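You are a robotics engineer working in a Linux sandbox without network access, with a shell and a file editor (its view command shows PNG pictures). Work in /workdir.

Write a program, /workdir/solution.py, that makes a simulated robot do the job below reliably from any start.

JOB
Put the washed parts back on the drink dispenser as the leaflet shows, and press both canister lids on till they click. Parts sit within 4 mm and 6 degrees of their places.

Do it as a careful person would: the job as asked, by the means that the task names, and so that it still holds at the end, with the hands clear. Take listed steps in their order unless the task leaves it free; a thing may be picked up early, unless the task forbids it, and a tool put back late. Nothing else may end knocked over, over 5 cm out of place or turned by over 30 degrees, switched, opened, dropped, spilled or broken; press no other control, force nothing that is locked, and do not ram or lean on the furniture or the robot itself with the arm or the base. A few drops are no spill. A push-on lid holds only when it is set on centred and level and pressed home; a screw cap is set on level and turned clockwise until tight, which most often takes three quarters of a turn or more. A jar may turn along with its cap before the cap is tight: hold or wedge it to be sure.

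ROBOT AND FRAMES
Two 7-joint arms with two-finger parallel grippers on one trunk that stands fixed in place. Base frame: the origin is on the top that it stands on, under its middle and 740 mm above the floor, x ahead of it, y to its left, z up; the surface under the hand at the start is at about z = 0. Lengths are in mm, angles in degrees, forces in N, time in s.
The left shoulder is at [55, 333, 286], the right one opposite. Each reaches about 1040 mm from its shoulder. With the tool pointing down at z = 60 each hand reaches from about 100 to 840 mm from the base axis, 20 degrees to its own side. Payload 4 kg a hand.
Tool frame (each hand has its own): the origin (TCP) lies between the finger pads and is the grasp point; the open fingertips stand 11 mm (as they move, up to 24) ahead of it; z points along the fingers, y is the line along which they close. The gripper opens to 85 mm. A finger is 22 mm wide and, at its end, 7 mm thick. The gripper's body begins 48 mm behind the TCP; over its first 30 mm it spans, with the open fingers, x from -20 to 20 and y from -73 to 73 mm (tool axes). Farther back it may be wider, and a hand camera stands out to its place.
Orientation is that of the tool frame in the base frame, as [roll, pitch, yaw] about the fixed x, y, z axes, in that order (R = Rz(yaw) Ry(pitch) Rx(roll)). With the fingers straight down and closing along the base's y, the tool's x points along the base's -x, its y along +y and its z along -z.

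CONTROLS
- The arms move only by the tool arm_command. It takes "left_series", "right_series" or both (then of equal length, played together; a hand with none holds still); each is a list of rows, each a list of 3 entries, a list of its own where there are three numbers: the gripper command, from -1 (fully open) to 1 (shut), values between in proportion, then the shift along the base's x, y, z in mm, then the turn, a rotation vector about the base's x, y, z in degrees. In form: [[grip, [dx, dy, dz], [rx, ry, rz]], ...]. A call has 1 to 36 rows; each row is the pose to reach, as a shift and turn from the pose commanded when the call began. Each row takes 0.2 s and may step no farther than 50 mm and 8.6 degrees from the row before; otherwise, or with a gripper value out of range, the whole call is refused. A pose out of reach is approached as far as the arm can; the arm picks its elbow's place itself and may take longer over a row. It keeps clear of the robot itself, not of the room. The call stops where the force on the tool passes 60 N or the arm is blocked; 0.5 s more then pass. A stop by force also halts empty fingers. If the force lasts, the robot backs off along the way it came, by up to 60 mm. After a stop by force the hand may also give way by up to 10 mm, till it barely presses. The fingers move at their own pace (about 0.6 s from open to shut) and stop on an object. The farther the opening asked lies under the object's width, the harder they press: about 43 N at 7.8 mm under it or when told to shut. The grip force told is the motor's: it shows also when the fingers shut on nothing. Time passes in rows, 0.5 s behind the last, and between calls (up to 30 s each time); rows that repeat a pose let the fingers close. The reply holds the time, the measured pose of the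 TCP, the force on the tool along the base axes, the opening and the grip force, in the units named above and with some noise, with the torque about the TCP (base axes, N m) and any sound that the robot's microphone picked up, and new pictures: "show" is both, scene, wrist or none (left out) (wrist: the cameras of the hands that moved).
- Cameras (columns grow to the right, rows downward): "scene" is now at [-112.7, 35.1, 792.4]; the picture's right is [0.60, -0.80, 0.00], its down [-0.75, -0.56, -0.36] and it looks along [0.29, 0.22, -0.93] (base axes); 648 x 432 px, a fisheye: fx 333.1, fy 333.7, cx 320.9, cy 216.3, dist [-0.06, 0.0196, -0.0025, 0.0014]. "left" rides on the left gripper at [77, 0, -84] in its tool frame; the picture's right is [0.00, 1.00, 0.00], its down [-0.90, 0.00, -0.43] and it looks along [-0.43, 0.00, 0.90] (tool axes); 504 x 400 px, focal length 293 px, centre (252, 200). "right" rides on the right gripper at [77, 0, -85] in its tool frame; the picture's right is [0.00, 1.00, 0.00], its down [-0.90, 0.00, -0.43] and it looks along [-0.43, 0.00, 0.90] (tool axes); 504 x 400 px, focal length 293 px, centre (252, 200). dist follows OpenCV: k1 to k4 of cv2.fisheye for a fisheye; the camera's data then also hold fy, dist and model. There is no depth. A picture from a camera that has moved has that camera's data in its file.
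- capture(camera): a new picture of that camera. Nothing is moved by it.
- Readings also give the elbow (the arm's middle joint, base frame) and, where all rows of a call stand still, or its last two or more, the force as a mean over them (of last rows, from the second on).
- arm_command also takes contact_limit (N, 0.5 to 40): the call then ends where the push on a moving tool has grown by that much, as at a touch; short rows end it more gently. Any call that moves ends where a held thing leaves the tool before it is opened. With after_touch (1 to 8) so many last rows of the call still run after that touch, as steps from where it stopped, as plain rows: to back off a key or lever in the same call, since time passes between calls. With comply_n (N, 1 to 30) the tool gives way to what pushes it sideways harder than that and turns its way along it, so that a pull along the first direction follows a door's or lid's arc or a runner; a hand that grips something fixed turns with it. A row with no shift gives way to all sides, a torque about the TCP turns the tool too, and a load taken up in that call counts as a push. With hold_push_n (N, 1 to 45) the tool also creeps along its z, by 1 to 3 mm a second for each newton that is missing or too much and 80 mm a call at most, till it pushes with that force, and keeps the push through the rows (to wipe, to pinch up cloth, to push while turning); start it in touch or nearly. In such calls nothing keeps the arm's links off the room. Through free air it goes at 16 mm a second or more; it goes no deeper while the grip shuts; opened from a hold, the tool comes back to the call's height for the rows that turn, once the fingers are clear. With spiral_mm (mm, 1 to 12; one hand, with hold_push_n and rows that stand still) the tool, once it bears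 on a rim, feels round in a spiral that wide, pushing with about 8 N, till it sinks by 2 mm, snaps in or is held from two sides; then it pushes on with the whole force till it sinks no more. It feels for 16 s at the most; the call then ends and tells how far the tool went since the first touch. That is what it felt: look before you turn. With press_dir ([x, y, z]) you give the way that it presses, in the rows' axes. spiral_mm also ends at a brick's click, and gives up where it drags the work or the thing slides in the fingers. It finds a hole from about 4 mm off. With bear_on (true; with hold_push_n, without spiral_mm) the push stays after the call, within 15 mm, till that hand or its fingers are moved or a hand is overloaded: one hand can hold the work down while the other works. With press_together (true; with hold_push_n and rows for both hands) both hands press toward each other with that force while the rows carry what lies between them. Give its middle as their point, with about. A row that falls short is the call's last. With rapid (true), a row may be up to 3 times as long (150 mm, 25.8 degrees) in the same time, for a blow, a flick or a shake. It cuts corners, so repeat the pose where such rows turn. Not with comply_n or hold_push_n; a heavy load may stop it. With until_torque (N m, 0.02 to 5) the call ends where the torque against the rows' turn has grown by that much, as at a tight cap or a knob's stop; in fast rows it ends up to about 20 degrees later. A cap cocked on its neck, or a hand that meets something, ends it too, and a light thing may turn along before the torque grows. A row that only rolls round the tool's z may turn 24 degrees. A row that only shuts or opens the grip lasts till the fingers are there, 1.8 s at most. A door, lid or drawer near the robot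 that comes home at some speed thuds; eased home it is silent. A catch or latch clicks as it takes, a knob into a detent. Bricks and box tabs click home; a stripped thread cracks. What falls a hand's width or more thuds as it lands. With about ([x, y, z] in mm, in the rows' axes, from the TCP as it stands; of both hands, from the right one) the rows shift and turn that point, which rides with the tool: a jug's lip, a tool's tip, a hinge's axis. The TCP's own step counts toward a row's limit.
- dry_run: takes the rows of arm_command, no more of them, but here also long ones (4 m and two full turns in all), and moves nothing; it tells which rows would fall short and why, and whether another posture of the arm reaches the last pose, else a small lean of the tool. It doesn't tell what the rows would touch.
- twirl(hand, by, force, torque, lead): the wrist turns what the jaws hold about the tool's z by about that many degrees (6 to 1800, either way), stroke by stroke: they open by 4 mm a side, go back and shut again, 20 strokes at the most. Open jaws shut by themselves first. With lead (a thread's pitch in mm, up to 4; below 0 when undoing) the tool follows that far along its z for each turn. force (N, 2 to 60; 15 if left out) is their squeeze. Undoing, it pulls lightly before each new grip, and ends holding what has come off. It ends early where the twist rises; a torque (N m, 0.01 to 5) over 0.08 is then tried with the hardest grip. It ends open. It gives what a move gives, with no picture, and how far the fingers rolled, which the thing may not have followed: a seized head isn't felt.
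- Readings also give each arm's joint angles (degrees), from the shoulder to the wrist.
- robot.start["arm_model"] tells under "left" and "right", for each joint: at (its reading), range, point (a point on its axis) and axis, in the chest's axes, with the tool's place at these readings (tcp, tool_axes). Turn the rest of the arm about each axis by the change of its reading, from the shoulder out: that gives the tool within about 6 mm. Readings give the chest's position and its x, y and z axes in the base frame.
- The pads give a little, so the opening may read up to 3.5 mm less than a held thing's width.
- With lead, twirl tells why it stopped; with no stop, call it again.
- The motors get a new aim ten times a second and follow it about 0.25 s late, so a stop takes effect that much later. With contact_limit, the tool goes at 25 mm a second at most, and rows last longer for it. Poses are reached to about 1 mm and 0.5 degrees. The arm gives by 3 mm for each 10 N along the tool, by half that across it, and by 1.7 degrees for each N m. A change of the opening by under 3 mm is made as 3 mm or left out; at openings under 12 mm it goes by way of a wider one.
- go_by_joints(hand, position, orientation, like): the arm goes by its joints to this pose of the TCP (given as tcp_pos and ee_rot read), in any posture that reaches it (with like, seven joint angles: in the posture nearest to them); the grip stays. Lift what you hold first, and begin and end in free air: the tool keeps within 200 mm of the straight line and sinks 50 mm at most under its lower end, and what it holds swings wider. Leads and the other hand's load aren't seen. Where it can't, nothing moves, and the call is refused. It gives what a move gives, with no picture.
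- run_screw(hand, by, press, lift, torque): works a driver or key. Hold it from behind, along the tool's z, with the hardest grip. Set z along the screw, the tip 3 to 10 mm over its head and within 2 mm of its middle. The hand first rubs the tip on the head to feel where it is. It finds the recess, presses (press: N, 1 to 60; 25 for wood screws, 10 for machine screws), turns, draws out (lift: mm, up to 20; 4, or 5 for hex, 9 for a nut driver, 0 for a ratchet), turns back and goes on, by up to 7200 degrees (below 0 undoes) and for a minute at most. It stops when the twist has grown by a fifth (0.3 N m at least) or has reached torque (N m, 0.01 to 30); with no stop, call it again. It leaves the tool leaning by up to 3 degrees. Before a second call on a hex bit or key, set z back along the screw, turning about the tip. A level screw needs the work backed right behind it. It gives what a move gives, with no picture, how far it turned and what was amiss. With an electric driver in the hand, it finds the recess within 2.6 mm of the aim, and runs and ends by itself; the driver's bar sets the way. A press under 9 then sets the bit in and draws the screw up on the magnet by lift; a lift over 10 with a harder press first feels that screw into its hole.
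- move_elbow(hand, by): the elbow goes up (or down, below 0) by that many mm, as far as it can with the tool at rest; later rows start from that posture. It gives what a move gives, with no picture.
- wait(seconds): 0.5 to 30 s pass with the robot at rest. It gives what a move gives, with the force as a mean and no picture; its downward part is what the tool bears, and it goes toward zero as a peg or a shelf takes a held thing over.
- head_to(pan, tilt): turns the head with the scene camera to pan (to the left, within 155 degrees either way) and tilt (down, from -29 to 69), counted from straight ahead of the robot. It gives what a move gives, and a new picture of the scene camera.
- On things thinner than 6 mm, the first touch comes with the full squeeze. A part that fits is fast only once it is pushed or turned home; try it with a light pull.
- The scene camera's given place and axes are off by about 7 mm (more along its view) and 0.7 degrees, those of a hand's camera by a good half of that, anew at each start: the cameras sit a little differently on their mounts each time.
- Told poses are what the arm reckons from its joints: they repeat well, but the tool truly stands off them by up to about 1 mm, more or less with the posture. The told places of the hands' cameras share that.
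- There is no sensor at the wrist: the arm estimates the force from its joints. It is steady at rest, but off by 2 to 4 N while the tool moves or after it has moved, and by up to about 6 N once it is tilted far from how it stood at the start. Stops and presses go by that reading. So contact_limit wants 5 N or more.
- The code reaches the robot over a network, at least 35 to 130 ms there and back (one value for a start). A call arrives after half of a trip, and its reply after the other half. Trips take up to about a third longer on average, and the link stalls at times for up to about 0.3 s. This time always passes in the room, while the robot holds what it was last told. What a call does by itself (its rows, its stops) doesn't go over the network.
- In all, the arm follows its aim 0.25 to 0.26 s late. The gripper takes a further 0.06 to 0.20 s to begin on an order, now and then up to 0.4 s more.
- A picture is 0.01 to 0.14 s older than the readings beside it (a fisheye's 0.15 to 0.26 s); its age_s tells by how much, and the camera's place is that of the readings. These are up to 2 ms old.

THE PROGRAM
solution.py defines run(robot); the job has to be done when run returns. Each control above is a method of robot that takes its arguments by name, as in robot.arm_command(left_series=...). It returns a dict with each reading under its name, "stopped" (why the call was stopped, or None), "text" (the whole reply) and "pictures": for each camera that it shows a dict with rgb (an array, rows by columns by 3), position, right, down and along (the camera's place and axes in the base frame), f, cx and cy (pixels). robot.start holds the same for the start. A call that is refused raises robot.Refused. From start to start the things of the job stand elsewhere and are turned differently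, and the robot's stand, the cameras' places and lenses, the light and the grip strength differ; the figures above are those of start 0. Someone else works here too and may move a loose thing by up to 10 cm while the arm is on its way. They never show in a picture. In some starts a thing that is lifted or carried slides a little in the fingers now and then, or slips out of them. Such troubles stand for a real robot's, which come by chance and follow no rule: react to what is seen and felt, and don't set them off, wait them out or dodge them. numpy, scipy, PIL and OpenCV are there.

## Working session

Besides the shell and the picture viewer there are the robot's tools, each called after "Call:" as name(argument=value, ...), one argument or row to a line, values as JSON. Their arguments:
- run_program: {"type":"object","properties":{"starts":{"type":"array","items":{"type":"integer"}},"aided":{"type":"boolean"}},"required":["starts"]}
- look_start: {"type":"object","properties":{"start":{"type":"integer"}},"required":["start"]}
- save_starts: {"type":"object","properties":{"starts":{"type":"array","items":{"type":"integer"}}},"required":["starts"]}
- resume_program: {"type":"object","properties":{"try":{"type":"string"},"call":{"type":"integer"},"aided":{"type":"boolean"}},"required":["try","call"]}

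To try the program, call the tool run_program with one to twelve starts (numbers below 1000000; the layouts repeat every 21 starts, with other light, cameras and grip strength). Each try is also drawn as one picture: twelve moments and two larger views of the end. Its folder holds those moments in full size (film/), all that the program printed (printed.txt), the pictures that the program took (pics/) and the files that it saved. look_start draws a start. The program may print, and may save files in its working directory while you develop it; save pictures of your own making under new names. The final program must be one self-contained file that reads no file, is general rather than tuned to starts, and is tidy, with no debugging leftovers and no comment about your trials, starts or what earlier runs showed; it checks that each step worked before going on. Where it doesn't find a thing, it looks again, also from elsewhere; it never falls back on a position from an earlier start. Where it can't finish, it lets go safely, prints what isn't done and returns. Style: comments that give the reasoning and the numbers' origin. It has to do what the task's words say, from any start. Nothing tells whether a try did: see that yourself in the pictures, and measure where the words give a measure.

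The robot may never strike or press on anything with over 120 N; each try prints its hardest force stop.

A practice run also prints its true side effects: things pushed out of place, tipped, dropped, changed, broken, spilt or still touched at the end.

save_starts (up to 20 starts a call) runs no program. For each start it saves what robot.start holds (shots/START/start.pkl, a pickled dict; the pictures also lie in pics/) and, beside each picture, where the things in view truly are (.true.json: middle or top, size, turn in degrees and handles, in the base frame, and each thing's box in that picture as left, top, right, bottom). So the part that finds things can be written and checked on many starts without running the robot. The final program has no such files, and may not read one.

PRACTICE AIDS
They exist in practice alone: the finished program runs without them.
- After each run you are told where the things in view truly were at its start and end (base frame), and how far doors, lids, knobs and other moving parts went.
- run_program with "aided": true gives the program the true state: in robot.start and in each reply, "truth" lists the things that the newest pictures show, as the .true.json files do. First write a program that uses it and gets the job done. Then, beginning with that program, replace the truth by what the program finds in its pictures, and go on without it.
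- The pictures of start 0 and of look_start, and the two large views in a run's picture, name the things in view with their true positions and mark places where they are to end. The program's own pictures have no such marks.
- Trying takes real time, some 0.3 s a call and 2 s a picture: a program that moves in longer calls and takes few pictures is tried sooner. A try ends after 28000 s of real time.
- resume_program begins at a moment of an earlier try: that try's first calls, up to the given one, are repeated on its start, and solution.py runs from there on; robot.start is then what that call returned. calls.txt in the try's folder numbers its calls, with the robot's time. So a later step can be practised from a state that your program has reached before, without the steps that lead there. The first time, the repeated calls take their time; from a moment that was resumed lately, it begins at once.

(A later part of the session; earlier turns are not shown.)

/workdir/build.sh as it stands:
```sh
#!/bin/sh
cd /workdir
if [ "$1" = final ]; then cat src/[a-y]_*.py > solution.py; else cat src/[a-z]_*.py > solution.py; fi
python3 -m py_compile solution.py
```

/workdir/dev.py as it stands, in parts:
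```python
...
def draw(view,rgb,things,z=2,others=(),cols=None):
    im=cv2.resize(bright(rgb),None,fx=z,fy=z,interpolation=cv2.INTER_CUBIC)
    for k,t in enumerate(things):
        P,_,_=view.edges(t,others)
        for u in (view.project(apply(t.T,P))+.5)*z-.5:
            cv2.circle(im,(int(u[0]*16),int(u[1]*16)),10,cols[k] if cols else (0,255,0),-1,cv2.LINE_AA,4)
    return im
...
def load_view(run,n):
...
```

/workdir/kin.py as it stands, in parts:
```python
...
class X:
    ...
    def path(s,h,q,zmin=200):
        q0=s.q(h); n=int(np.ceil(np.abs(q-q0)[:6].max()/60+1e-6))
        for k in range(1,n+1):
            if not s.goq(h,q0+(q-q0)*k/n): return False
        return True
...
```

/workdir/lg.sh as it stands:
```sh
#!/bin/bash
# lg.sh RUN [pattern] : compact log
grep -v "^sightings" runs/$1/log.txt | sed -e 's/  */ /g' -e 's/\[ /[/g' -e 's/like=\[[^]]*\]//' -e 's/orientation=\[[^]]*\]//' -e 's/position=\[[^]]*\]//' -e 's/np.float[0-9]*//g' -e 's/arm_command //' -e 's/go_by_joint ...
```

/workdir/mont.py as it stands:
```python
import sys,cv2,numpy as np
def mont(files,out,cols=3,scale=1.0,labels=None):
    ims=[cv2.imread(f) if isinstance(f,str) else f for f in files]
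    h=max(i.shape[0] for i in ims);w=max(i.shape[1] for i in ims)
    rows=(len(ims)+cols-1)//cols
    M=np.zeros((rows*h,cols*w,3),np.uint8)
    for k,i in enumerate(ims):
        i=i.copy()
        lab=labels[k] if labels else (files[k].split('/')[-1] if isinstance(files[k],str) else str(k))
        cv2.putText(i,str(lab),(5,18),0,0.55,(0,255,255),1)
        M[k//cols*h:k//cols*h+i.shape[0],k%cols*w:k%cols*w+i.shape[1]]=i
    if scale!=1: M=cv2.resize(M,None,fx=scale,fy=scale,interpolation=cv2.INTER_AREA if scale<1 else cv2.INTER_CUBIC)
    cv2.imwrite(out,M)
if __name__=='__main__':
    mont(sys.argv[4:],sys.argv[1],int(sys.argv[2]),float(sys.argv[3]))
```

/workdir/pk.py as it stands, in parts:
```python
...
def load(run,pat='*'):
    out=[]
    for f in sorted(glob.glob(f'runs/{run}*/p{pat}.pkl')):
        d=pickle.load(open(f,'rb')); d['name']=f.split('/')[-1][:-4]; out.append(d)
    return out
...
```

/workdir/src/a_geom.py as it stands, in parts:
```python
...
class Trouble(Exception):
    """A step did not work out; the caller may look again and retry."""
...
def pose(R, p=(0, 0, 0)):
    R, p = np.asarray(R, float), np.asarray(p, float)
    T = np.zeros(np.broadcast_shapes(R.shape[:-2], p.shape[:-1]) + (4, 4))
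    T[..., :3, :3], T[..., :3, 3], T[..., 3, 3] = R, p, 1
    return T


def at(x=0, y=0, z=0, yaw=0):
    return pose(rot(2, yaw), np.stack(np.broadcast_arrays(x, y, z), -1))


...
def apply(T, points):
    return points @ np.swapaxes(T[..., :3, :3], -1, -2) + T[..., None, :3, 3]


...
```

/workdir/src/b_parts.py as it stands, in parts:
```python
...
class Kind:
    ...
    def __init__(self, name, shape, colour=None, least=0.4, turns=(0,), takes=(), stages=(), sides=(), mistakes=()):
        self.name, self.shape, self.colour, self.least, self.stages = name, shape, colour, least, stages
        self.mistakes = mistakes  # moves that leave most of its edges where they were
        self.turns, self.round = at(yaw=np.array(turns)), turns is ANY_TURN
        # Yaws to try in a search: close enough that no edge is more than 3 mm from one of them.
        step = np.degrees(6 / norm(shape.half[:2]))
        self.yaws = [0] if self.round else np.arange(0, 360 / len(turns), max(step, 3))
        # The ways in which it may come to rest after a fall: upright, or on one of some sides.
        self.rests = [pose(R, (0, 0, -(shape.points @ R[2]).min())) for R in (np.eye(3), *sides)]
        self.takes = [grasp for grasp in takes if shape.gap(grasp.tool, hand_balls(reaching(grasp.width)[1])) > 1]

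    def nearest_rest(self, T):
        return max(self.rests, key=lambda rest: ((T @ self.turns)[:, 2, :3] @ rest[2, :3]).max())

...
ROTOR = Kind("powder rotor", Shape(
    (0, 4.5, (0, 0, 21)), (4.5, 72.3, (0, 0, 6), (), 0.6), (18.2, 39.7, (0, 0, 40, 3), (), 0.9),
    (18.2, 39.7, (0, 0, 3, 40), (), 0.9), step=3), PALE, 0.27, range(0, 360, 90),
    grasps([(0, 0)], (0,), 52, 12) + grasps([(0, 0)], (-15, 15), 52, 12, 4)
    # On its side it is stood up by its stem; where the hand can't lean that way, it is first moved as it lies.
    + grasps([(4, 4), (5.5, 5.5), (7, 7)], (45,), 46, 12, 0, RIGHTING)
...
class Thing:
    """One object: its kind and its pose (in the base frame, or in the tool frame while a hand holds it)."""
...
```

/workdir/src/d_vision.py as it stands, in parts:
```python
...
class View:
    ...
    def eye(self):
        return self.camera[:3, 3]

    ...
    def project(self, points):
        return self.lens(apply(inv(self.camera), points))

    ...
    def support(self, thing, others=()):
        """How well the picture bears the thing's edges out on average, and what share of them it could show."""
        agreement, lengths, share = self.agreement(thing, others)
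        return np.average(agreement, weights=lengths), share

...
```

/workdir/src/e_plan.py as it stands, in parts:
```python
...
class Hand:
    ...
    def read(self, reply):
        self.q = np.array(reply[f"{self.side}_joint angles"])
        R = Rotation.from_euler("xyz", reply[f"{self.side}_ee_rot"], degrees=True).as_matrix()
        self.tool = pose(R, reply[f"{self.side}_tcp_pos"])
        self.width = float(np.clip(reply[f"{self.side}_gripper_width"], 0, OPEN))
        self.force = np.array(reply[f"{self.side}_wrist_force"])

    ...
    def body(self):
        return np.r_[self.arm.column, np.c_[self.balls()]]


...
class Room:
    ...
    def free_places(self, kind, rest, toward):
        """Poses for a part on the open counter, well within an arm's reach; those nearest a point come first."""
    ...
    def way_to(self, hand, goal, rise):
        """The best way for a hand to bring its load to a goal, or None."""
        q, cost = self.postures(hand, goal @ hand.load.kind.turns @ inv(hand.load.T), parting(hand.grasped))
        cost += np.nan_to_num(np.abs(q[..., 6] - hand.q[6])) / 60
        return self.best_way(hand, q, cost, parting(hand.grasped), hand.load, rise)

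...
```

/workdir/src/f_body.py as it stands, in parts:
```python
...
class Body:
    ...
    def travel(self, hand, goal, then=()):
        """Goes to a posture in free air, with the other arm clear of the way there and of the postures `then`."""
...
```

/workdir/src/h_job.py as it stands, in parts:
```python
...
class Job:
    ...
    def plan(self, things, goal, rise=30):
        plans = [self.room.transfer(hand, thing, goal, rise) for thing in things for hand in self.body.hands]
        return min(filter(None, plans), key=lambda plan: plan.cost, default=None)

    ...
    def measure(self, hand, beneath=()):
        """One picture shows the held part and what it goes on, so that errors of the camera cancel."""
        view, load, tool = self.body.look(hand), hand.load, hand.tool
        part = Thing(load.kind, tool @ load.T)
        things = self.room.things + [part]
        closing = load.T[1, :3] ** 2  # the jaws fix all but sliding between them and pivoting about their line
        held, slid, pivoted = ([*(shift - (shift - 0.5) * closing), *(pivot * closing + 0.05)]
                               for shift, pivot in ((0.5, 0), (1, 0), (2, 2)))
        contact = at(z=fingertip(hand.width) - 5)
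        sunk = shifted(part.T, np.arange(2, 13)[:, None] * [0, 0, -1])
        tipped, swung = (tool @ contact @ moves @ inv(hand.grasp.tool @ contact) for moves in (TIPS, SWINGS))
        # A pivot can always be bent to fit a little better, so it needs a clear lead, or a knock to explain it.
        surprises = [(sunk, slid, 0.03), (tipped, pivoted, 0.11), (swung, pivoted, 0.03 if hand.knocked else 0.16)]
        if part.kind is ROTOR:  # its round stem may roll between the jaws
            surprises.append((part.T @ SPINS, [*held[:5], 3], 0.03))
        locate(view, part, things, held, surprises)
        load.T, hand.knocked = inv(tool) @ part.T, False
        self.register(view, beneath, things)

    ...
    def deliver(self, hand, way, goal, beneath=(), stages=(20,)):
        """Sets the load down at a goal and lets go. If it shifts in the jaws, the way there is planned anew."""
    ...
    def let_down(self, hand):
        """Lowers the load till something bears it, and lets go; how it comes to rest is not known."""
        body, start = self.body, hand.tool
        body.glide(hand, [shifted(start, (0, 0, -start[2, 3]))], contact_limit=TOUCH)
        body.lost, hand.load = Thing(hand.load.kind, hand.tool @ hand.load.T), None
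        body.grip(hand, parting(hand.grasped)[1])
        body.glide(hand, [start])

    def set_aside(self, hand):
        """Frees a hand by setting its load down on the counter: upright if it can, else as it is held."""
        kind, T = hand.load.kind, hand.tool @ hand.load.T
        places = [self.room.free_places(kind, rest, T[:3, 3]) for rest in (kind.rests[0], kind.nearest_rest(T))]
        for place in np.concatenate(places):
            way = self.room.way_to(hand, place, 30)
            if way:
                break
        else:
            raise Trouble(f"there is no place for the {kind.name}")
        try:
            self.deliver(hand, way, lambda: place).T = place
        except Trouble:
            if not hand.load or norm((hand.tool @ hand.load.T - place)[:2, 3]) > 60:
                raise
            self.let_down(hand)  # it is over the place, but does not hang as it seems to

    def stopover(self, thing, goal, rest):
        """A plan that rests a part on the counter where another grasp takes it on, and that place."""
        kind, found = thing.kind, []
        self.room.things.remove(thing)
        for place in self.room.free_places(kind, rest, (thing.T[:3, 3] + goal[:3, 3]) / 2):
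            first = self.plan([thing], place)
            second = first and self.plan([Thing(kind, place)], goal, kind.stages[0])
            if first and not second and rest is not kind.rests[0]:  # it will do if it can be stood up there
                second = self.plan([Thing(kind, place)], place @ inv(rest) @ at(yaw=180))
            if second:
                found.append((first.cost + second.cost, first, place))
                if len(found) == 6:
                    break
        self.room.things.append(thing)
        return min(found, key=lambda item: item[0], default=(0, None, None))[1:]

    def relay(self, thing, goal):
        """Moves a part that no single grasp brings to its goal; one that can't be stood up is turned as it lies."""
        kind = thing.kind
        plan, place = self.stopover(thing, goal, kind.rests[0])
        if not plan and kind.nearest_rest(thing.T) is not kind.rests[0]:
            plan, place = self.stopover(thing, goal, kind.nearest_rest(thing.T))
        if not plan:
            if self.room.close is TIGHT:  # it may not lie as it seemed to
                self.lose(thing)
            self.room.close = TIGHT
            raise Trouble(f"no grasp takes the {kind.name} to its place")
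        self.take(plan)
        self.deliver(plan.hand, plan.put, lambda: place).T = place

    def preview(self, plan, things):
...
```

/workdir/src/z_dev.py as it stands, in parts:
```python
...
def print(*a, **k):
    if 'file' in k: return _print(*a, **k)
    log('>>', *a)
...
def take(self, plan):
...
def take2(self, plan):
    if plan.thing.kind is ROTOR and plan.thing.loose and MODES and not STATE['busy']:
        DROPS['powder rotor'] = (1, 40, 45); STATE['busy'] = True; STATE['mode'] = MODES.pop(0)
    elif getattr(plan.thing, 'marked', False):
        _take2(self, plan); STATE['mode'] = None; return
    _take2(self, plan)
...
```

```bash
cd /workdir; ./lg.sh 038_start3 | grep -v "^PLAN" | awk '/FORCED/{n++} n>=2' | cut -c1-200 | head -56
```

```text
>> FORCED DROP (1, 40, 45) [350.2 977.4 208.4]
 #207 638s left 4 rows to 0.43 [0. 0. 0.] [0. 0. 0.] -> [350.2 977.4 208.4] q [-65. 71. 2. 2. 1. 105. 120.] w 24.4 F [-0.5 2.1 0.2] heard: thud
 #208 639s left 4 rows to 1.00 [0. 0. 0.] [0. 0. 0.] -> [350.2 977.4 208.4] q [-65. 71. 2. 2. 1. 105. 120.] w 0.0 F [-0.5 2.1 0.2] 
 #209 640s wait seconds=0.5 
>> the powder rotor slipped out
 #210 640s capture camera=left 
 view 70 left [398.2 903.9 293.1]
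 #211 644s J left    -> [333.5 909.4 280. ] q [-64. 50. 0. 34. 1. 95. 132.] w 0.0 F [-1.6 4.5 -0.2] 
 #212 646s J left    -> [296.4 793.2 315.9] q [-64. 30. -2. 66. 1. 85. 143.] w 0.0 F [1.4 2. 1.4] 
 #213 647s left 4 rows to -1.00 [0. 0. 0.] [0. 0. 0.] -> [296.4 793.2 315.1] q [-64. 30. -2. 66. 1. 85. 143.] w 85.1 F [0.4 0.6 0.6] 
 #214 647s capture camera=left 
 view 71 left [307.2 711.9 405.4]
fallen 7.5s 0.28 ([345.7, 947.1, 20.7], [0.69, -0.71, -0.16], ([-25.3, 26.1, 40.7, 26.4], 99))
 #215 680s J left    -> [387.4 903.7 146.3] q [-67. 63. 0. 32. -14. 91. 113.] w 85.1 F [0. 1.1 -0.9] 
 #216 681s left 4 rows to 0.34 [0. 0. 0.] [0. 0. 0.] -> [387.1 903.8 146.7] q [-67. 63. 0. 32. -14. 91. 113.] w 28.8 F [-0.4 0.5 -0.6] 
 #217 682s capture camera=left 
 view 72 left [425. 862.3 255. ]
 #218 685s left 9 rows to 0.34 [0.5 -0.2 -90.4] [0.3 0.2 0.1] cl=8 -> [387.9 903.8 55.9] q [-67. 67. 0. 40. -14. 79. 116.] w 28.4 F [-2.2 3.7 1.5] 
 #219 686s capture camera=left 
 view 73 left [426.2 861.3 163.7]
 #220 687s left 2 rows to 0.34 [-1. 0.6 -24. ] [-0.4 -0.4 0.1] cl=8 -> [386.8 903.7 31.9] q [-67. 69. -0. 42. -14. 76. 117.] w 28.4 F [-2.1 4.1 0.5] 
 #221 687s capture camera=left 
 view 74 left [423.9 862. 140.4]
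 #222 689s left 4 rows to 1.00 [0. 0. 0.] [0. 0. 0.] -> [386.8 903.8 32.2] q [-67. 69. -0. 42. -14. 76. 117.] w 11.7 F [-2.2 4.1 0.6] 
 #223 691s left 10 rows to 1.00 [0.1 0.1 115.6] [-0.5 -0.1 -0.1] -> [387.1 904.1 147.7] q [-67. 64. -1. 32. -14. 91. 113.] w 11.7 F [-1.9 2.6 -1.6] 
 #224 694s J left    -> [360.5 890.1 146.4] q [-67. 50. -0. 60. -10. 67. 70.] w 11.7 F [0.5 2.1 0.8] 
 #225 698s J left    -> [312. 842.6 146.7] q [-66. 36. 0. 90. -8. 42. 27.] w 11.7 F [-0.4 1. 0.8] 
 #226 698s capture camera=left 
 view 75 left [355.1 882.5 253.7]
measure 0.7s in hand [13.8 14.1 58.1] [-45. 0. 66.5] err ([-25.9, -25.2, 42.2, 25. ], 101)
 #227 704s left 10 rows to 1.00 [0.3 0.3 -96.1] [-0.5 0.4 -0.1] cl=8 -> [312.1 843. 49.4] q [-67. 45. -1. 93. -9. 30. 28.] w 11.7 F [-1.2 0.9 1.5] 
 #228 705s capture camera=left 
 view 76 left [355.6 884. 155.8]
measure 0.7s in hand [13.8 14.1 58. ] [-45. 0. 66.5] err ([-25.9, -25.8, 42.5, 24.6], 102)
 #229 706s left 2 rows to 1.00 [0.2 -0.2 1.2] [0.1 0.2 0. ] cl=8 -> [312.4 843.3 51.2] q [-67. 45. -0. 93. -8. 31. 28.] w 11.7 F [-2.2 2.6 1.4] 
 #230 707s capture camera=left 
 view 77 left [357. 884.5 157. ]
measure 0.6s in hand [13.8 14.1 58. ] [-45. 0. 66.5] err ([-25.7, -25.5, 43.9, 24. ], 102)
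 #231 708s left 2 rows to 1.00 [-0.1 -0.6 -0.6] [0.2 -0.4 0. ] cl=8 -> [312.6 842.3 51.2] q [-67. 44. -1. 94. -9. 30. 28.] w 11.7 F [-2.1 2.5 1.3] 
 #232 708s capture camera=left 
 view 78 left [356.1 883.3 157.6]
measure 0.7s in hand [13.8 14.1 58. ] [-45. 0. 66.5] err ([-26.3, -25.5, 43.3, 24.6], 102)
 #233 710s left 2 rows to 1.00 [-0.4 0.5 -0.6] [0.1 0.2 0. ] cl=8 -> [312. 842.9 50.7] q [-67. 44. -0. 94. -8. 30. 28.] w 11.7 F [-1.4 2. 1.8] 
 #234 712s left 8 rows to 1.00 [0.2 -0.1 -23.1] [-0.3 -0.1 -0. ] cl=8 -> [312.4 842.8 31. ] q [-67. 47. -1. 94. -9. 28. 29.] w 11.7 F [-2. 0.2 8.8] 
 #235 713s left 1 rows to 1.00 [0.2 0. 3.4] [0. 0. 0.] -> [312.5 842.9 31. ] q [-67. 47. -1. 94. -9. 28. 29.] w 11.7 F [-1.7 1.1 5.1] 
 #236 713s capture camera=left 
 view 79 left [356.1 884. 137.3]
measure 0.6s in hand [1.2 19.6 58. ] [-85.9 0. 66.5] err ([-26.4, -25.9, 43.3, -5.9], 102)
>> lower failed
 #237 716s left 10 rows to 1.00 [-0.4 0. 115.2] [0.5 -0.2 0. ] -> [312. 842.3 145.9] q [-66. 36. 0. 90. -8. 42. 27.] w 11.7 F [-1.2 4.7 -0.4] 
>> the powder rotor could not be set down
>> there is no place for the powder rotor
>> there is no place for the powder rotor
>> there is no place for the powder rotor
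>> there is no place for the powder rotor
>> there is no place for the powder rotor
```

```bash
cd /workdir; ./lg.sh 038_start3 | grep -B1 -A1 -E "held thing" | cut -c1-260 | head -14;  ./lg.sh 038_start3 | sed -n 155,180p | grep -E "rows|PLAN" | cut -c1-200; grep -h "held thing" runs/*/log.txt | wc -l
```

```text
 #40 135s left 4 rows to 1.00 [0. 0. 0.] [0. 0. 0.] -> [484.4 902.5 86. ] q [-54. 72. -0. 22. 0. 86. 87.] w 58.1 F [-0.9 1.3 0.1] 
 #41 137s left 10 rows to 1.00 [-29.7 -8.8 113.1] [0.1 -0.1 0. ] -> [471.9 899.2 142.7] q [-54. 67. -0. 23. 0. 90. 88.] w 4.0 F [2.3 2.4 -1.2] stopped in row 6 (left hand): the held thing left the tool; the commanded pose is now the measured one
 #42 137s wait seconds=0.5 
--
 #59 217s left 10 rows to 1.00 [-26.6 -8.7 112.7] [-0.3 -0.1 -0.3] -> [453.7 893. 198.9] q [-55. 63. -2. 21. 1. 96. 89.] w 58.1 F [0.7 2.8 1.5] 
 #60 220s J left    -> [466.9 877.9 207.1] q [-54. 62. -0. 23. 0. 96. 78.] w 4.4 F [0.1 0.2 0.1] stopped (left hand): the held thing left the tool; the commanded pose is now the measured one heard: thud
 #61 221s wait seconds=0.5 
--
 #78 328s left 10 rows to 1.00 [-14.3 1.7 115.7] [0.1 -0. -0.4] -> [455. 891.4 201.6] q [-55. 63. -2. 21. 2. 96. 82.] w 58.1 F [-0.1 -0.4 -1.9] 
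 #79 330s J left    -> [457.5 889.1 204.1] q [-55. 63. -2. 21. 2. 96. 79.] w 4.4 F [-1.6 2.3 0.1] stopped (left hand): the held thing left the tool; the commanded pose is now the measured one heard: thud
 #80 331s wait seconds=0.5 
PLAN 0.2s ('left', 'malt canister', 23, [0. , -3. , 85.6], [0.0, 0.0, -1.0], [-55.1, 64.3, 0. , 39.2, -0. , 76.5, -100.8], [-41.7, 17.7, 0. , 96.1, -0. , 66.3, 41.5])
 #85 388s left 4 rows to -0.51 [0. 0. 0.] [0. 0. 0.] -> [295.7 793.5 389.6] q [-64. 30. -2. 51. 1. 99. 143.] w 64.0 F [0.6 1.5 -0.8] 
 #90 400s left 4 rows to -0.74 [0. 0. 0.] [0. 0. 0.] -> [453.5 890.1 205.2] q [-55. 62. 3. 21. -3. 96. -100.] w 73.9 F [0.3 3. 1.3] 
 #92 403s left 9 rows to -0.74 [0.5 0.3 -95.6] [0.2 0. -0.1] cl=8 -> [453.7 890.4 109.9] q [-55. 63. 1. 37. -0. 80. -100.] w 73.9 F [-1.2 1.1 0.7] 
 #94 405s left 2 rows to -0.74 [-0.1 -0.3 -24.3] [-0.2 -0.2 0.4] cl=8 -> [453.8 890.3 85.3] q [-55. 64. 1. 39. -1. 77. -100.] w 73.9 F [-1.3 2. 0. ] 
 #96 407s left 4 rows to 1.00 [0. 0. 0.] [0. 0. 0.] -> [453.7 890.1 85.9] q [-55. 64. 1. 39. -1. 76. -101.] w 58.1 F [0.3 1.8 1.2] 
 #97 409s left 10 rows to 1.00 [-0.1 0.3 119.7] [0.1 0.2 -0.5] -> [453.7 890.2 205. ] q [-55. 62. 2. 22. -2. 96. -100.] w 58.1 F [-0.9 0.3 -2.1] 
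 #101 422s left 3 rows to 1.00 [1.2 0.4 -17.9] [-0. 2.5 0. ] cl=8 -> [372.7 605.2 269.3] q [-40. 18. 1. 92. 1. 72. 40.] w 58.1 F [-1.4 1.8 -0.3] 
48
```

```bash
cd /workdir; for s in 6 9; do echo == $s; ./lg.sh 038_start$s | grep -v -E "^PLAN|capture| view |J left" | grep -B7 -E "lower failed|slipped out" | awk '/FORCED/{s=1} {if(!s)print} /^--/{s=0}' | cut -c1-170 | grep -v "^--" | sed -n 8,70p; done
```

```text
== 6
 #99 284s left 4 rows to 1.00 [0. 0. 0.] [0. 0. 0.] -> [420.5 669.7 29.6] q [-56. 67. 1. 58. -21. 89. -27.] w 11.6 F [1.7 0.3 -0.9] 
 #100 287s left 10 rows to 1.00 [-0. -0.5 113.9] [0.1 -0.1 -0.3] -> [419.9 669.3 143.6] q [-56. 58. 1. 56. -21. 99. -31.] w 11.6 F [0.8 0.3 -2.1] 
measure 1.2s in hand [10.7 16.2 68.4] [-56.1 0. 120.1] err ([-0.5, 3.9, 2.6, -10.9], 6)
>> lower failed
 #157 387s left 4 rows to 1.00 [0. 0. 0.] [0. 0. 0.] -> [546.7 851.2 78.5] q [-46. 59. 1. 54. 1. 56. -6.] w 12.0 F [0.1 -1.1 -0.7] 
 #158 389s left 10 rows to 1.00 [0.5 -0.1 119.8] [0.3 -0.2 -0. ] -> [547. 851.5 199.3] q [-46. 53. 1. 44. 0. 71. -6.] w 12.0 F [-0.1 -1.3 -1.4] 
 #159 394s left 14 rows to 1.00 [0. 0. -83.1] [31.7 -24.4 0. ] cl=8 -> [546.9 851.3 115.4] q [-35. 47. 15. 102. 2. -20. -15.] w 12.0 F [-0.3 -3.9 1.2] 
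 #200 483s left 2 rows to 0.34 [-0.5 0.5 -23.2] [-0.3 -0.2 -0.2] cl=8 -> [569. 551.4 28.7] q [-8. 68. -0. 55. 30. 84. 41.] w 28.4 F [1.5 0.1 0. ] 
 #202 486s left 4 rows to 1.00 [0. 0. 0.] [0. 0. 0.] -> [569.1 551.2 29.9] q [-8. 68. -0. 56. 30. 84. 41.] w 11.6 F [1.7 -0.1 1. ] 
 #203 488s left 10 rows to 1.00 [-0.7 0.4 113.4] [-0. 0.1 -0.2] -> [567.9 551.3 142.8] q [-8. 59. -0. 54. 30. 93. 47.] w 11.6 F [0.8 0.1 -2.2] 
 REFUSED go_by_joints {'hand': 'left', 'position': [579.9, 330. , 340. ], 'orientation': [-180. , 0. , 145.2], 'like': [-0.1, 29.3, 0. , 61.4, 0. , 89.4, -145. ]} it foun
 #204 495s left 36 rows to 1.00 [20.3 -134.3 115.4] [27.5 -49.4 107. ] -> [588.4 417.5 258.3] q [6. 41. 20. 59. -0. 90. -64.] w 11.6 F [-0.2 -0.6 -0.9] 
 #205 500s left 22 rows to 1.00 [-8.5 -87.5 81.7] [-3.3 -15.2 70.7] -> [580.1 330.5 339.8] q [17. 31. 33. 62. -16. 91. -133.] w 11.6 F [0.8 -0.6 -1.9] 
measure 0.7s in hand [17.1 10.8 68.4] [-31.6 0. 119.9] err ([-0.7, 1.1, -0.2, 13.4], 1)
>> lower failed
 #209 506s left 1 rows to 1.00 [-0.1 0.1 0.5] [-0.1 0.1 0.3] -> [484.1 487.4 182.3] q [4. 58. 2. 66. 35. 104. -144.] w 11.6 F [2.7 -1.4 -1.2] 
measure 0.8s in hand [17.1 10.8 68.4] [-31.6 0. 119.9] err ([-0.4, 1.5, -0.5, 13.1], 1)
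 #212 512s left 9 rows to 1.00 [-0. 0.3 -96.5] [-0. -0. 0.1] cl=8 -> [481. 484.3 87.4] q [8. 62. 0. 79. 42. 88. -151.] w 11.6 F [0.9 -1.6 0.6] 
measure 0.8s in hand [16.9 10.6 68.3] [-31.6 0. 119.9] err ([-0.9, 1.2, -0.8, 13.3], 1)
 #214 514s left 2 rows to 1.00 [0.2 -0.5 0.9] [-0. -0.1 -0.1] cl=8 -> [481.6 483.1 88.6] q [8. 62. 0. 79. 42. 88. -151.] w 11.6 F [0.6 -1.4 0.6] 
measure 0.7s in hand [11.8 16. 68.2] [-53.4 0. 119.9] err ([-1. , 1.1, -0.5, -8.6], 1)
>> lower failed
 #216 517s left 8 rows to 1.00 [-0.2 0.6 95.8] [-0.1 -0.1 -0. ] -> [481.2 484.6 185.6] q [7. 52. 0. 80. 42. 94. -144.] w 11.6 F [1.1 -1.4 0.2] 
 #218 520s wait seconds=0.5 
>> the powder rotor slipped out
== 9
 #124 337s left 4 rows to 1.00 [0. 0. 0.] [0. 0. 0.] -> [568.2 401.5 29.8] q [6. 68. 1. 56. 23. 88. 32.] w 11.6 F [3.1 2.5 0.8] 
 #125 339s left 10 rows to 1.00 [0.6 -0.2 114.1] [0.5 0.1 -0.1] -> [569.3 401.1 143.6] q [6. 59. 1. 53. 23. 99. 37.] w 11.6 F [2.9 1.6 -0.1] 
measure 1.0s in hand [11.2 15.8 67.2] [-54.4 0. 119.6] err ([0.3, 0.3, 0.8, -9. ], 0)
>> lower failed
 #148 381s left 4 rows to 0.34 [0. 0. 0.] [0. 0. 0.] -> [231.2 874.7 196.5] q [-72. 40. 1. 68. -0. 71. 97.] w 28.4 F [-1.2 0.5 -1.4] 
refresh 0.1s True powder rotor [232. 873.8 -0. ] [0.55, 1.0] ([-0. , 0.8, -0. , -0.5], 0)
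 #150 385s left 9 rows to 0.34 [0.8 -0.9 -96. ] [-0.1 -0. -0.3] cl=8 -> [231.9 873.6 100.3] q [-72. 46. 0. 76. -0. 58. 97.] w 28.4 F [-0.4 0.2 0. ] 
 #152 386s left 2 rows to 0.34 [0.4 0. -23.8] [-0. -0.1 0.5] cl=8 -> [232.5 873. 76.4] q [-73. 48. 0. 77. -0. 55. 97.] w 28.4 F [0.5 2.7 -0.5] 
 #154 388s left 4 rows to 1.00 [0. 0. 0.] [0. 0. 0.] -> [232.5 873.2 76.9] q [-73. 48. 0. 77. -0. 55. 97.] w 12.0 F [0.5 2.8 -0.2] 
 #155 391s left 10 rows to 1.00 [-0.3 0.4 119.6] [0.3 0.2 -0.3] -> [232.1 873.9 197.1] q [-72. 40. 0. 68. 0. 71. 97.] w 12.0 F [0.9 1.4 -1.9] 
measure 1.2s in hand [-0.3 0.1 76.7] [-7.6 -0. 179.7] err ([0.5, -0.2, 0.7, 0.5], 0) ('dispenser', [0.3, 0.5, -0. , 0.1]) ('canister', [-0.1, 0. , -0. , -0.1])
>> lower failed
refresh 0.1s True powder rotor [520.3 401.6 -0. ] [0.51, 1.0] ([0.3, 0.6, -0. , 0.5], 0)
 #185 442s left 9 rows to 0.34 [0.6 0.1 -95.7] [-0.2 -0.1 -0.6] cl=8 -> [520.3 401.4 101. ] q [-9. 35. 0. 100. -1. 45. -45.] w 28.4 F [0.1 0.2 -0.7] 
 #187 444s left 2 rows to 0.34 [-0.3 0. -24.5] [0.3 0.2 0.2] cl=8 -> [520.3 401.3 75.8] q [-8. 38. 1. 100. -0. 42. -45.] w 28.4 F [0.7 0.4 0. ] 
 #189 447s left 4 rows to 1.00 [0. 0. 0.] [0. 0. 0.] -> [520.4 401.3 76.2] q [-8. 38. 1. 101. -0. 42. -45.] w 12.0 F [0.8 0.4 0.1] 
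 #190 449s left 10 rows to 1.00 [-0.3 0.3 120.3] [-0.2 -0.1 -0.4] -> [519.8 401.6 197.1] q [-9. 27. 1. 92. -1. 61. -44.] w 12.0 F [-0.5 2. -1.1] 
 #191 450s left 15 rows to 1.00 [0. 0. -80.1] [32.4 -23.5 0.1] cl=8 -> [519.6 402.2 196.8] q [2. 22. 6. 102. 11. 48. -58.] w 0.0 F [0.9 1.6 -1.9] stopped in row 4 (left h
 #192 451s wait seconds=0.5 
>> the powder rotor slipped out
```

```bash
cd /workdir; ./lg.sh 038_start13 | grep -v -E "^PLAN|capture| view " | awk '/FORCED/{n++} n>=1' | grep -B4 -E "slipped out|not where|lower failed" | cut -c1-210 | grep -v "^--" | head -50
```

```text
>> FORCED DROP (1, 40, 45) [526. 430.8 133.8]
 #63 203s left 4 rows to 0.43 [0. 0. 0.] [0. 0. 0.] -> [526.9 430.3 135.1] q [-43. 30. -34. 137. -18. -26. 34.] w 24.3 F [0.9 0.9 -3.9] 
 #64 205s left 4 rows to 1.00 [0. 0. 0.] [0. 0. 0.] -> [527.3 430.5 135.1] q [-44. 31. -34. 137. -18. -26. 34.] w 0.0 F [0.2 0.5 -3.7] 
 #65 206s wait seconds=0.5 
>> the powder rotor slipped out
 #79 273s left 2 rows to -1.00 [0.2 0.3 -24. ] [-0.1 -0.5 -0.1] cl=8 -> [618.5 470.4 27.2] q [-15. 60. -1. 63. 2. 68. 94.] w 85.1 F [0. 0.7 0.5] 
 #81 275s left 4 rows to 1.00 [0. 0. 0.] [0. 0. 0.] -> [619. 470.6 27.6] q [-15. 59. -2. 63. 1. 67. 94.] w 73.0 F [-0.9 -0.3 -0.9] 
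 #82 277s left 10 rows to 1.00 [-0.3 0.4 113.6] [0.3 -0.2 -0.3] -> [618.4 471.1 99.3] q [-15. 54. -2. 60. 2. 75. 94.] w 0.0 F [0.5 -0.3 -0.8] stopped in row 7 (left hand): the held thing left the tool; the comm
 #83 278s wait seconds=0.5 
>> the powder rotor slipped out
 #95 337s left 4 rows to 1.00 [0. 0. 0.] [0. 0. 0.] -> [623.1 385.3 28.1] q [-8. 57. 1. 68. -5. 64. 71.] w 73.0 F [0.1 3.2 -1.4] 
 #96 341s left 10 rows to 1.00 [-0.8 0.1 113.4] [0.3 0. -0.1] -> [622.5 385.9 141. ] q [-8. 49. 0. 62. -4. 77. 70.] w 73.0 F [-0.3 1.9 -3.8] 
 #97 343s J left    -> [497.1 376.5 142. ] q [-11. 34. -1. 94. -6. 61. 59.] w 20.8 F [0.2 2.4 -1.6] stopped (left hand): the held thing left the tool; the commanded pose is now the measured one heard: thud
 #98 344s wait seconds=0.5 
>> the powder rotor slipped out
 #105 379s J left    -> [498.4 343.6 269.8] q [2. 35. -0. 68. 6. 98. 8.] w 85.1 F [-0.6 -2. 0.1] 
 #106 380s J left    -> [468.2 512.4 133. ] q [-15. 60. 1. 56. 13. 106. 16.] w 85.1 F [-2. -0.7 -0.1] 
 #107 381s left 4 rows to 0.34 [0. 0. 0.] [0. 0. 0.] -> [468.2 512.1 132.9] q [-15. 60. 1. 56. 13. 106. 16.] w 27.5 F [-2.1 -0.5 -0.2] 
 #109 383s left 1 rows to 0.34 [-0.2 -0.3 0.2] [-0. -0. -0.2] -> [467.3 511.1 132.5] q [-15. 60. 1. 57. 13. 105. 16.] w 27.5 F [-2.2 -0.1 -0.5] 
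>> the powder rotor is not where it was
>> FORCED DROP (1, 40, 45) [421.1 450.8 175.1]
 #171 505s left 4 rows to 0.43 [0. 0. 0.] [0. 0. 0.] -> [421. 450.7 175.2] q [-42. 9. -14. 135. -40. 15. 64.] w 24.3 F [1.5 1.6 1.5] heard: thud
 #172 507s left 4 rows to 1.00 [0. 0. 0.] [0. 0. 0.] -> [421.1 450.8 175.4] q [-42. 9. -14. 135. -40. 15. 64.] w 0.0 F [1. 2. 1.1] 
 #173 508s wait seconds=0.5 
>> the powder rotor slipped out
 #190 561s J left    -> [480.8 350.6 146.7] q [-4. 20. 0. 119. -2. 28. 5.] w 11.5 F [0.3 -0.2 0.2] 
measure 0.7s in hand [14.2 14.3 57.1] [-45. -0. 66.5] err ([-35. , 0.5, 43. , 24.8], 101)
 #192 566s left 10 rows to 1.00 [-1.1 -0.6 -95.5] [0.1 0.3 -0.1] cl=8 -> [478.9 349.9 50.5] q [-4. 32. -1. 125. -3. 10. 6.] w 11.5 F [1.2 -1.3 -1.5] 
measure 0.7s in hand [1.2 20. 57.1] [-86.3 -0. 66.5] err ([-34.9, -0.2, 42.9, -5.4], 101)
>> lower failed
```

```bash
cd /workdir; ./lg.sh 038_start13 | grep -B8 "lower failed" | grep view; cat > /tmp/t71.py <<'E'
__import__('sys').path.insert(0,'/workdir')
from dev import *
ims=[]
for run,n in eval(sys.argv[1]):
    v=load_view(run,n); P=v.held
    c=v.project(apply(P.T,np.array([[0,0,30.]])))[0].astype(int)
    row=[]
    for th in ([],[Thing(P.kind,P.T)],[Thing(P.kind,P.T@at(yaw=-41))]):
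        im=draw(v,v.rgb,th,z=3,others=v.things)
        x0,y0=np.clip(c[0]*3-170,0,504*3-340),np.clip(c[1]*3-170,0,1200-340)
        row.append(im[y0:y0+340,x0:x0+340])
        if th: print(run,n,v.support(th[0],v.things))
    ims.append(np.hstack(row))
cv2.imwrite('/workdir/v/t71.png',np.vstack(ims))
E
```

```text
 view 65 left [540.6 352.1 255.4]
 view 66 left [538.7 351.6 159.2]
```

```bash
cd /workdir; python3 /tmp/t71.py "[('038_start13',65),('038_start13',66),('038_start3',79)]"
```

```text
038_start13 65 (np.float64(0.19712175422752376), np.float64(0.21052631578947367))
038_start13 65 (np.float64(0.2421248460765741), np.float64(0.33507853403141363))
038_start13 66 (np.float64(0.19076201100094817), np.float64(0.20526315789473684))
038_start13 66 (np.float64(0.24931183418380007), np.float64(0.32460732984293195))
038_start3 79 (np.float64(0.13653140776652092), np.float64(0.2094240837696335))
038_start3 79 (np.float64(0.161201234180548), np.float64(0.34210526315789475))
```

View /workdir/v/t71.png

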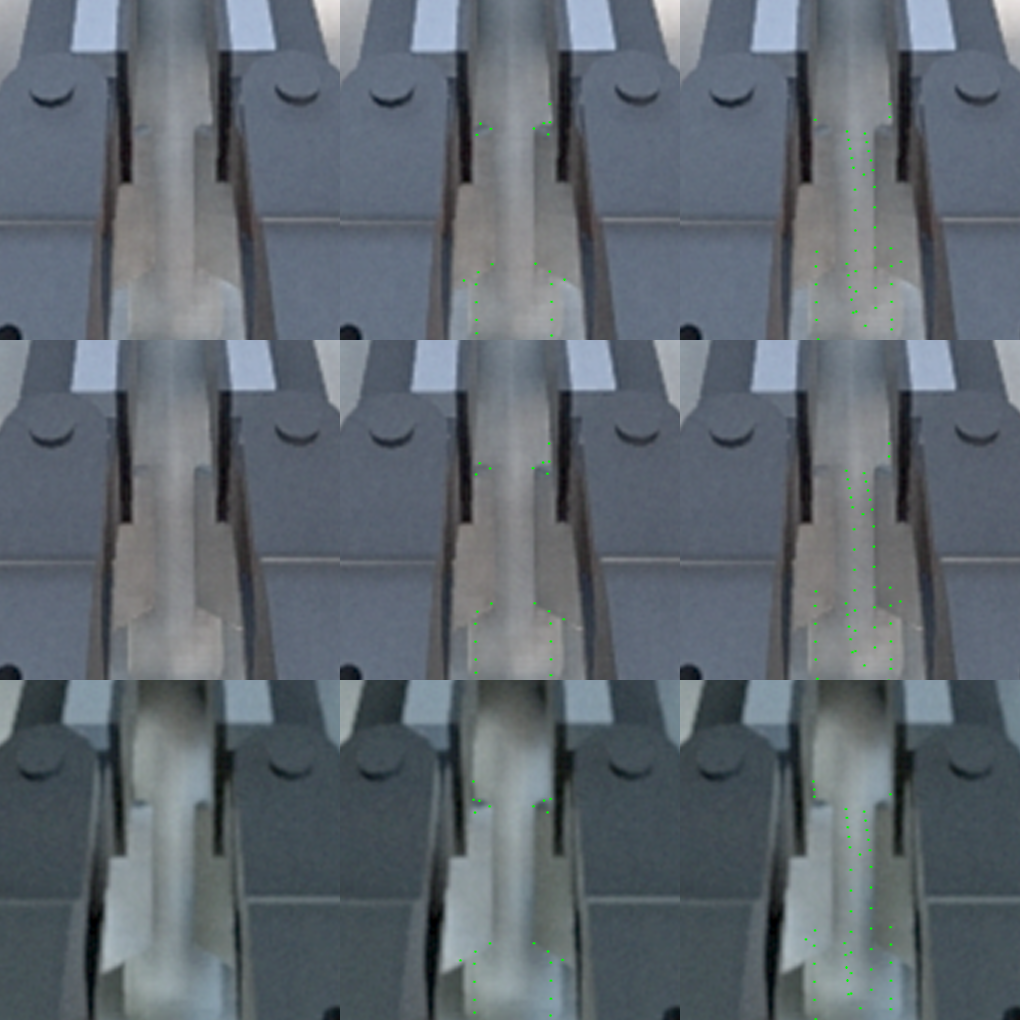

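```bash
cd /workdir; python3 - <<'E'
p='src/h_job.py'; s=open(p).read()
s=s.replace("""        if part.kind is ROTOR:  # its round stem may roll between the jaws
""","""        if part.kind is ROTOR and beneath:  # its round stem may roll between the jaws, which matters only in its seat
""")
old=s[s.index("    def set_aside(self, hand):"):s.index("    def stopover(")]
new='''    def set_down(self, hand, way, place):
        """Rests the load at a place on the counter."""
        try:
            self.deliver(hand, way, lambda: place).T = place
        except Trouble:
            if not hand.load or norm((hand.tool @ hand.load.T - place)[:2, 3]) > 60:
                raise
            self.let_down(hand)  # it is over the place, but does not hang as it seems to

    def set_aside(self, hand):
        """Frees a hand by setting its load on the counter: upright if it can, else on a side, else as it hangs."""
        kind, T = hand.load.kind, hand.tool @ hand.load.T
        hanging = kind.resting(T[:3, :3])
        for rest in (kind.rests[0], kind.nearest_rest(T), hanging):
            for place in self.room.free_places(kind, rest, T[:3, 3]):
                way = self.room.way_to(hand, place, 30)
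                if way and rest is hanging:
                    self.body.travel(hand, way.joints[-1], way.joints)
                    return self.let_down(hand)
                if way:
                    return self.set_down(hand, way, place)
        raise Trouble(f"there is no place for the {kind.name}")

'''
s=s.replace(old,new)
s=s.replace("""        self.take(plan)
        self.deliver(plan.hand, plan.put, lambda: place).T = place
""","""        self.take(plan)
        self.set_down(plan.hand, plan.put, place)
""")
open(p,'w').write(s)
p='src/b_parts.py'; s=open(p).read()
s=s.replace("""        self.rests = [pose(R, (0, 0, -(shape.points @ R[2]).min())) for R in (np.eye(3), *sides)]
""","""        self.rests = [self.resting(R) for R in (np.eye(3), *sides)]
""")
s=s.replace("""    def nearest_rest(self, T):
""","""    def resting(self, R):
        \"\"\"The pose in which the part, turned by R, touches the counter.\"\"\"
        return pose(R, (0, 0, -(self.shape.points @ R[2]).min()))

    def nearest_rest(self, T):
""")
open(p,'w').write(s)
E
sed -n '/^class Shape/,/^def /p' src/a_geom.py | head -90; sed -i "s/elif getattr(plan.thing, 'marked', False):/elif getattr(plan.thing, 'marked', False) or not plan.thing.loose:/; s/DROPS\['powder rotor'\] = (1, 40, 45)/DROPS['powder rotor'] = (1, 40, 35)/" src/z_dev.py; ./build.sh
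```

```text
class Shape:
    """A solid made of upright prisms; these may have holes, and their outer edges may be rounded."""

    def __init__(self, *prisms, step=4.0):
        self.prisms = [Prism(z0, z1, np.array(outline, float), [np.array(hole, float) for hole in holes], rounding)
                       for z0, z1, outline, holes, rounding in itertools.starmap(Prism, prisms)]
        self.step = step
        runs = [run for z0, z1, outline, holes, rounding in self.prisms for curve in (outline, *holes)
                for run in self._edge_runs(curve, z0, z1, rounding * (curve is outline))]
        points, tangents, rounding = (np.concatenate(part) for part in zip(*runs))
        # A true edge has solid in one or three of the four quadrants round it; seams have two or four.
        u = np.where(np.abs(tangents[:, 2:]) > 0.5, [1.0, 0, 0], [0, 0, 1.0])
        quadrants = np.array([(a * u, b * np.cross(tangents, u)) for a in (-1, 1) for b in (-1, 1)])
        solid = self.distance(points + 0.2 * quadrants.sum(1)) < 0
        true = solid.sum(0) % 2 == 1
        self.points, self.tangents = points[true], tangents[true]
        self.rounding = (rounding * (solid.sum(0) == 1))[true, None]
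        self.faces = -quadrants[solid.argmax(0), :, np.arange(len(points))][true]  # outward normals
        low, high = self.points.min(0), self.points.max(0)
        self.middle, self.half = (low + high) / 2, (high - low) / 2
        # A thinned set of the edge points stands for the part in collision checks.
        self.hull = self.points[np.unique(np.round(self.points / 16), axis=0, return_index=True)[1]]

    def _spread(self, length, trim=0, least=1):
        """Even shares of a length, with its ends left out."""
        count = max(least, round(length / self.step))
        return (trim + (np.arange(count) + 0.5) / count * (length - 2 * trim)) / length

    def _edge_runs(self, curve, z0, z1, rounding):
        if len(curve) == 3:
            turn = rot(2, 360 * self._spread(2 * np.pi * curve[2], least=10))
            return [(turn[..., 0] * curve[2] + [*curve[:2], z], turn[..., 1], np.full(len(turn), rounding))
                    for z in (z0, z1)]
        corners = curve[:2] + np.array([[-1, -1], [1, -1], [1, 1], [-1, 1]]) * curve[2:] / 2
        runs = []
        for a, b in zip(corners, np.roll(corners, 1, 0)):
            for start, end in (((*a, z0), (*b, z0)), ((*a, z1), (*b, z1)), ((*a, z0), (*a, z1))):
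                way = np.subtract(end, start)
                along = self._spread(norm(way), min(rounding, norm(way) / 2))[:, None]
                runs.append((start + along * way, np.ones_like(along) * way / norm(way), np.full(len(along), rounding)))
        return runs

    def distance(self, points):
        nearest = np.inf
        for z0, z1, outline, holes, _ in self.prisms:
            flat = outline_distance(outline, points)
            for hole in holes:
                flat = np.maximum(flat, -outline_distance(hole, points))
            rise = np.abs(points[..., 2] - (z0 + z1) / 2) - (z1 - z0) / 2
            nearest = np.minimum(nearest, corner_distance(flat, rise))
        return nearest

    def gap(self, T, balls):
        """The least gap to some balls (x, y, z, radius) whose frame has one pose or many."""
        return (self.distance(apply(T, balls[:, :3])) - balls[:, 3]).min()

    def hides(self, points, eye, grow=-0.12):
        """Whether the solid, grown by a margin, lies between each point and the eye."""
        ray = eye - points
        ray[np.abs(ray) < 1e-9] = 1e-9
        hidden = np.zeros(len(points), bool)
        for z0, z1, outline, holes, _ in self.prisms:
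            a, b = (z0 - grow - points[:, 2]) / ray[:, 2], (z1 + grow - points[:, 2]) / ray[:, 2]
            enter, leave = np.maximum(np.minimum(a, b), 0), np.minimum(np.maximum(a, b), 1)
            p, d = points[:, :2] - outline[:2], ray[:, :2]
            if len(outline) == 3:
                square = (d * d).sum(1)
                mid = -(p * d).sum(1) / square
                half = np.sqrt(np.maximum(mid ** 2 - ((p * p).sum(1) - (outline[2] + grow) ** 2) / square, 0))
                enter, leave = np.maximum(enter, mid - half), np.minimum(leave, mid + half)
            else:
                a, b = (-outline[2:] / 2 - grow - p) / d, (outline[2:] / 2 + grow - p) / d
                enter = np.maximum(enter, np.minimum(a, b).max(1))
                leave = np.minimum(leave, np.maximum(a, b).min(1))
            hit = np.flatnonzero(leave > enter)
            for hole in holes:
                ends = points[hit] + np.stack([enter[hit], leave[hit]])[..., None] * ray[hit]
                hit = hit[outline_distance(hole, ends).max(0) > -grow]
            hidden[hit] = True
        return hidden

    def edges(self, eye):
        """Points and tangents of the edges, and of the outlines of round sides, that show from the eye.

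        A rounded edge shows where the line of sight grazes it. Seen from the front it is only a soft
        change of shade, so its tangents are made short, which makes them count for less.
        """
        facing = (self.faces * (eye - self.points)[:, None]).sum(2)
        soft = (facing > 0).all(1, keepdims=True)
        normal = (np.where(soft, 1, np.abs(facing[:, ::-1]) + 1e-9)[..., None] * self.faces).sum(1)
```

```bash
cd /workdir; python3 - <<'E'
p='src/h_job.py'; s=open(p).read()
s=s.replace("""        hanging = kind.resting(T[:3, :3])
""","""        hanging = at(z=20) @ kind.resting(T[:3, :3])  # with room for fingertips that may reach lower than it does
""")
open(p,'w').write(s)
E
./build.sh
```

```text
(no output)
```

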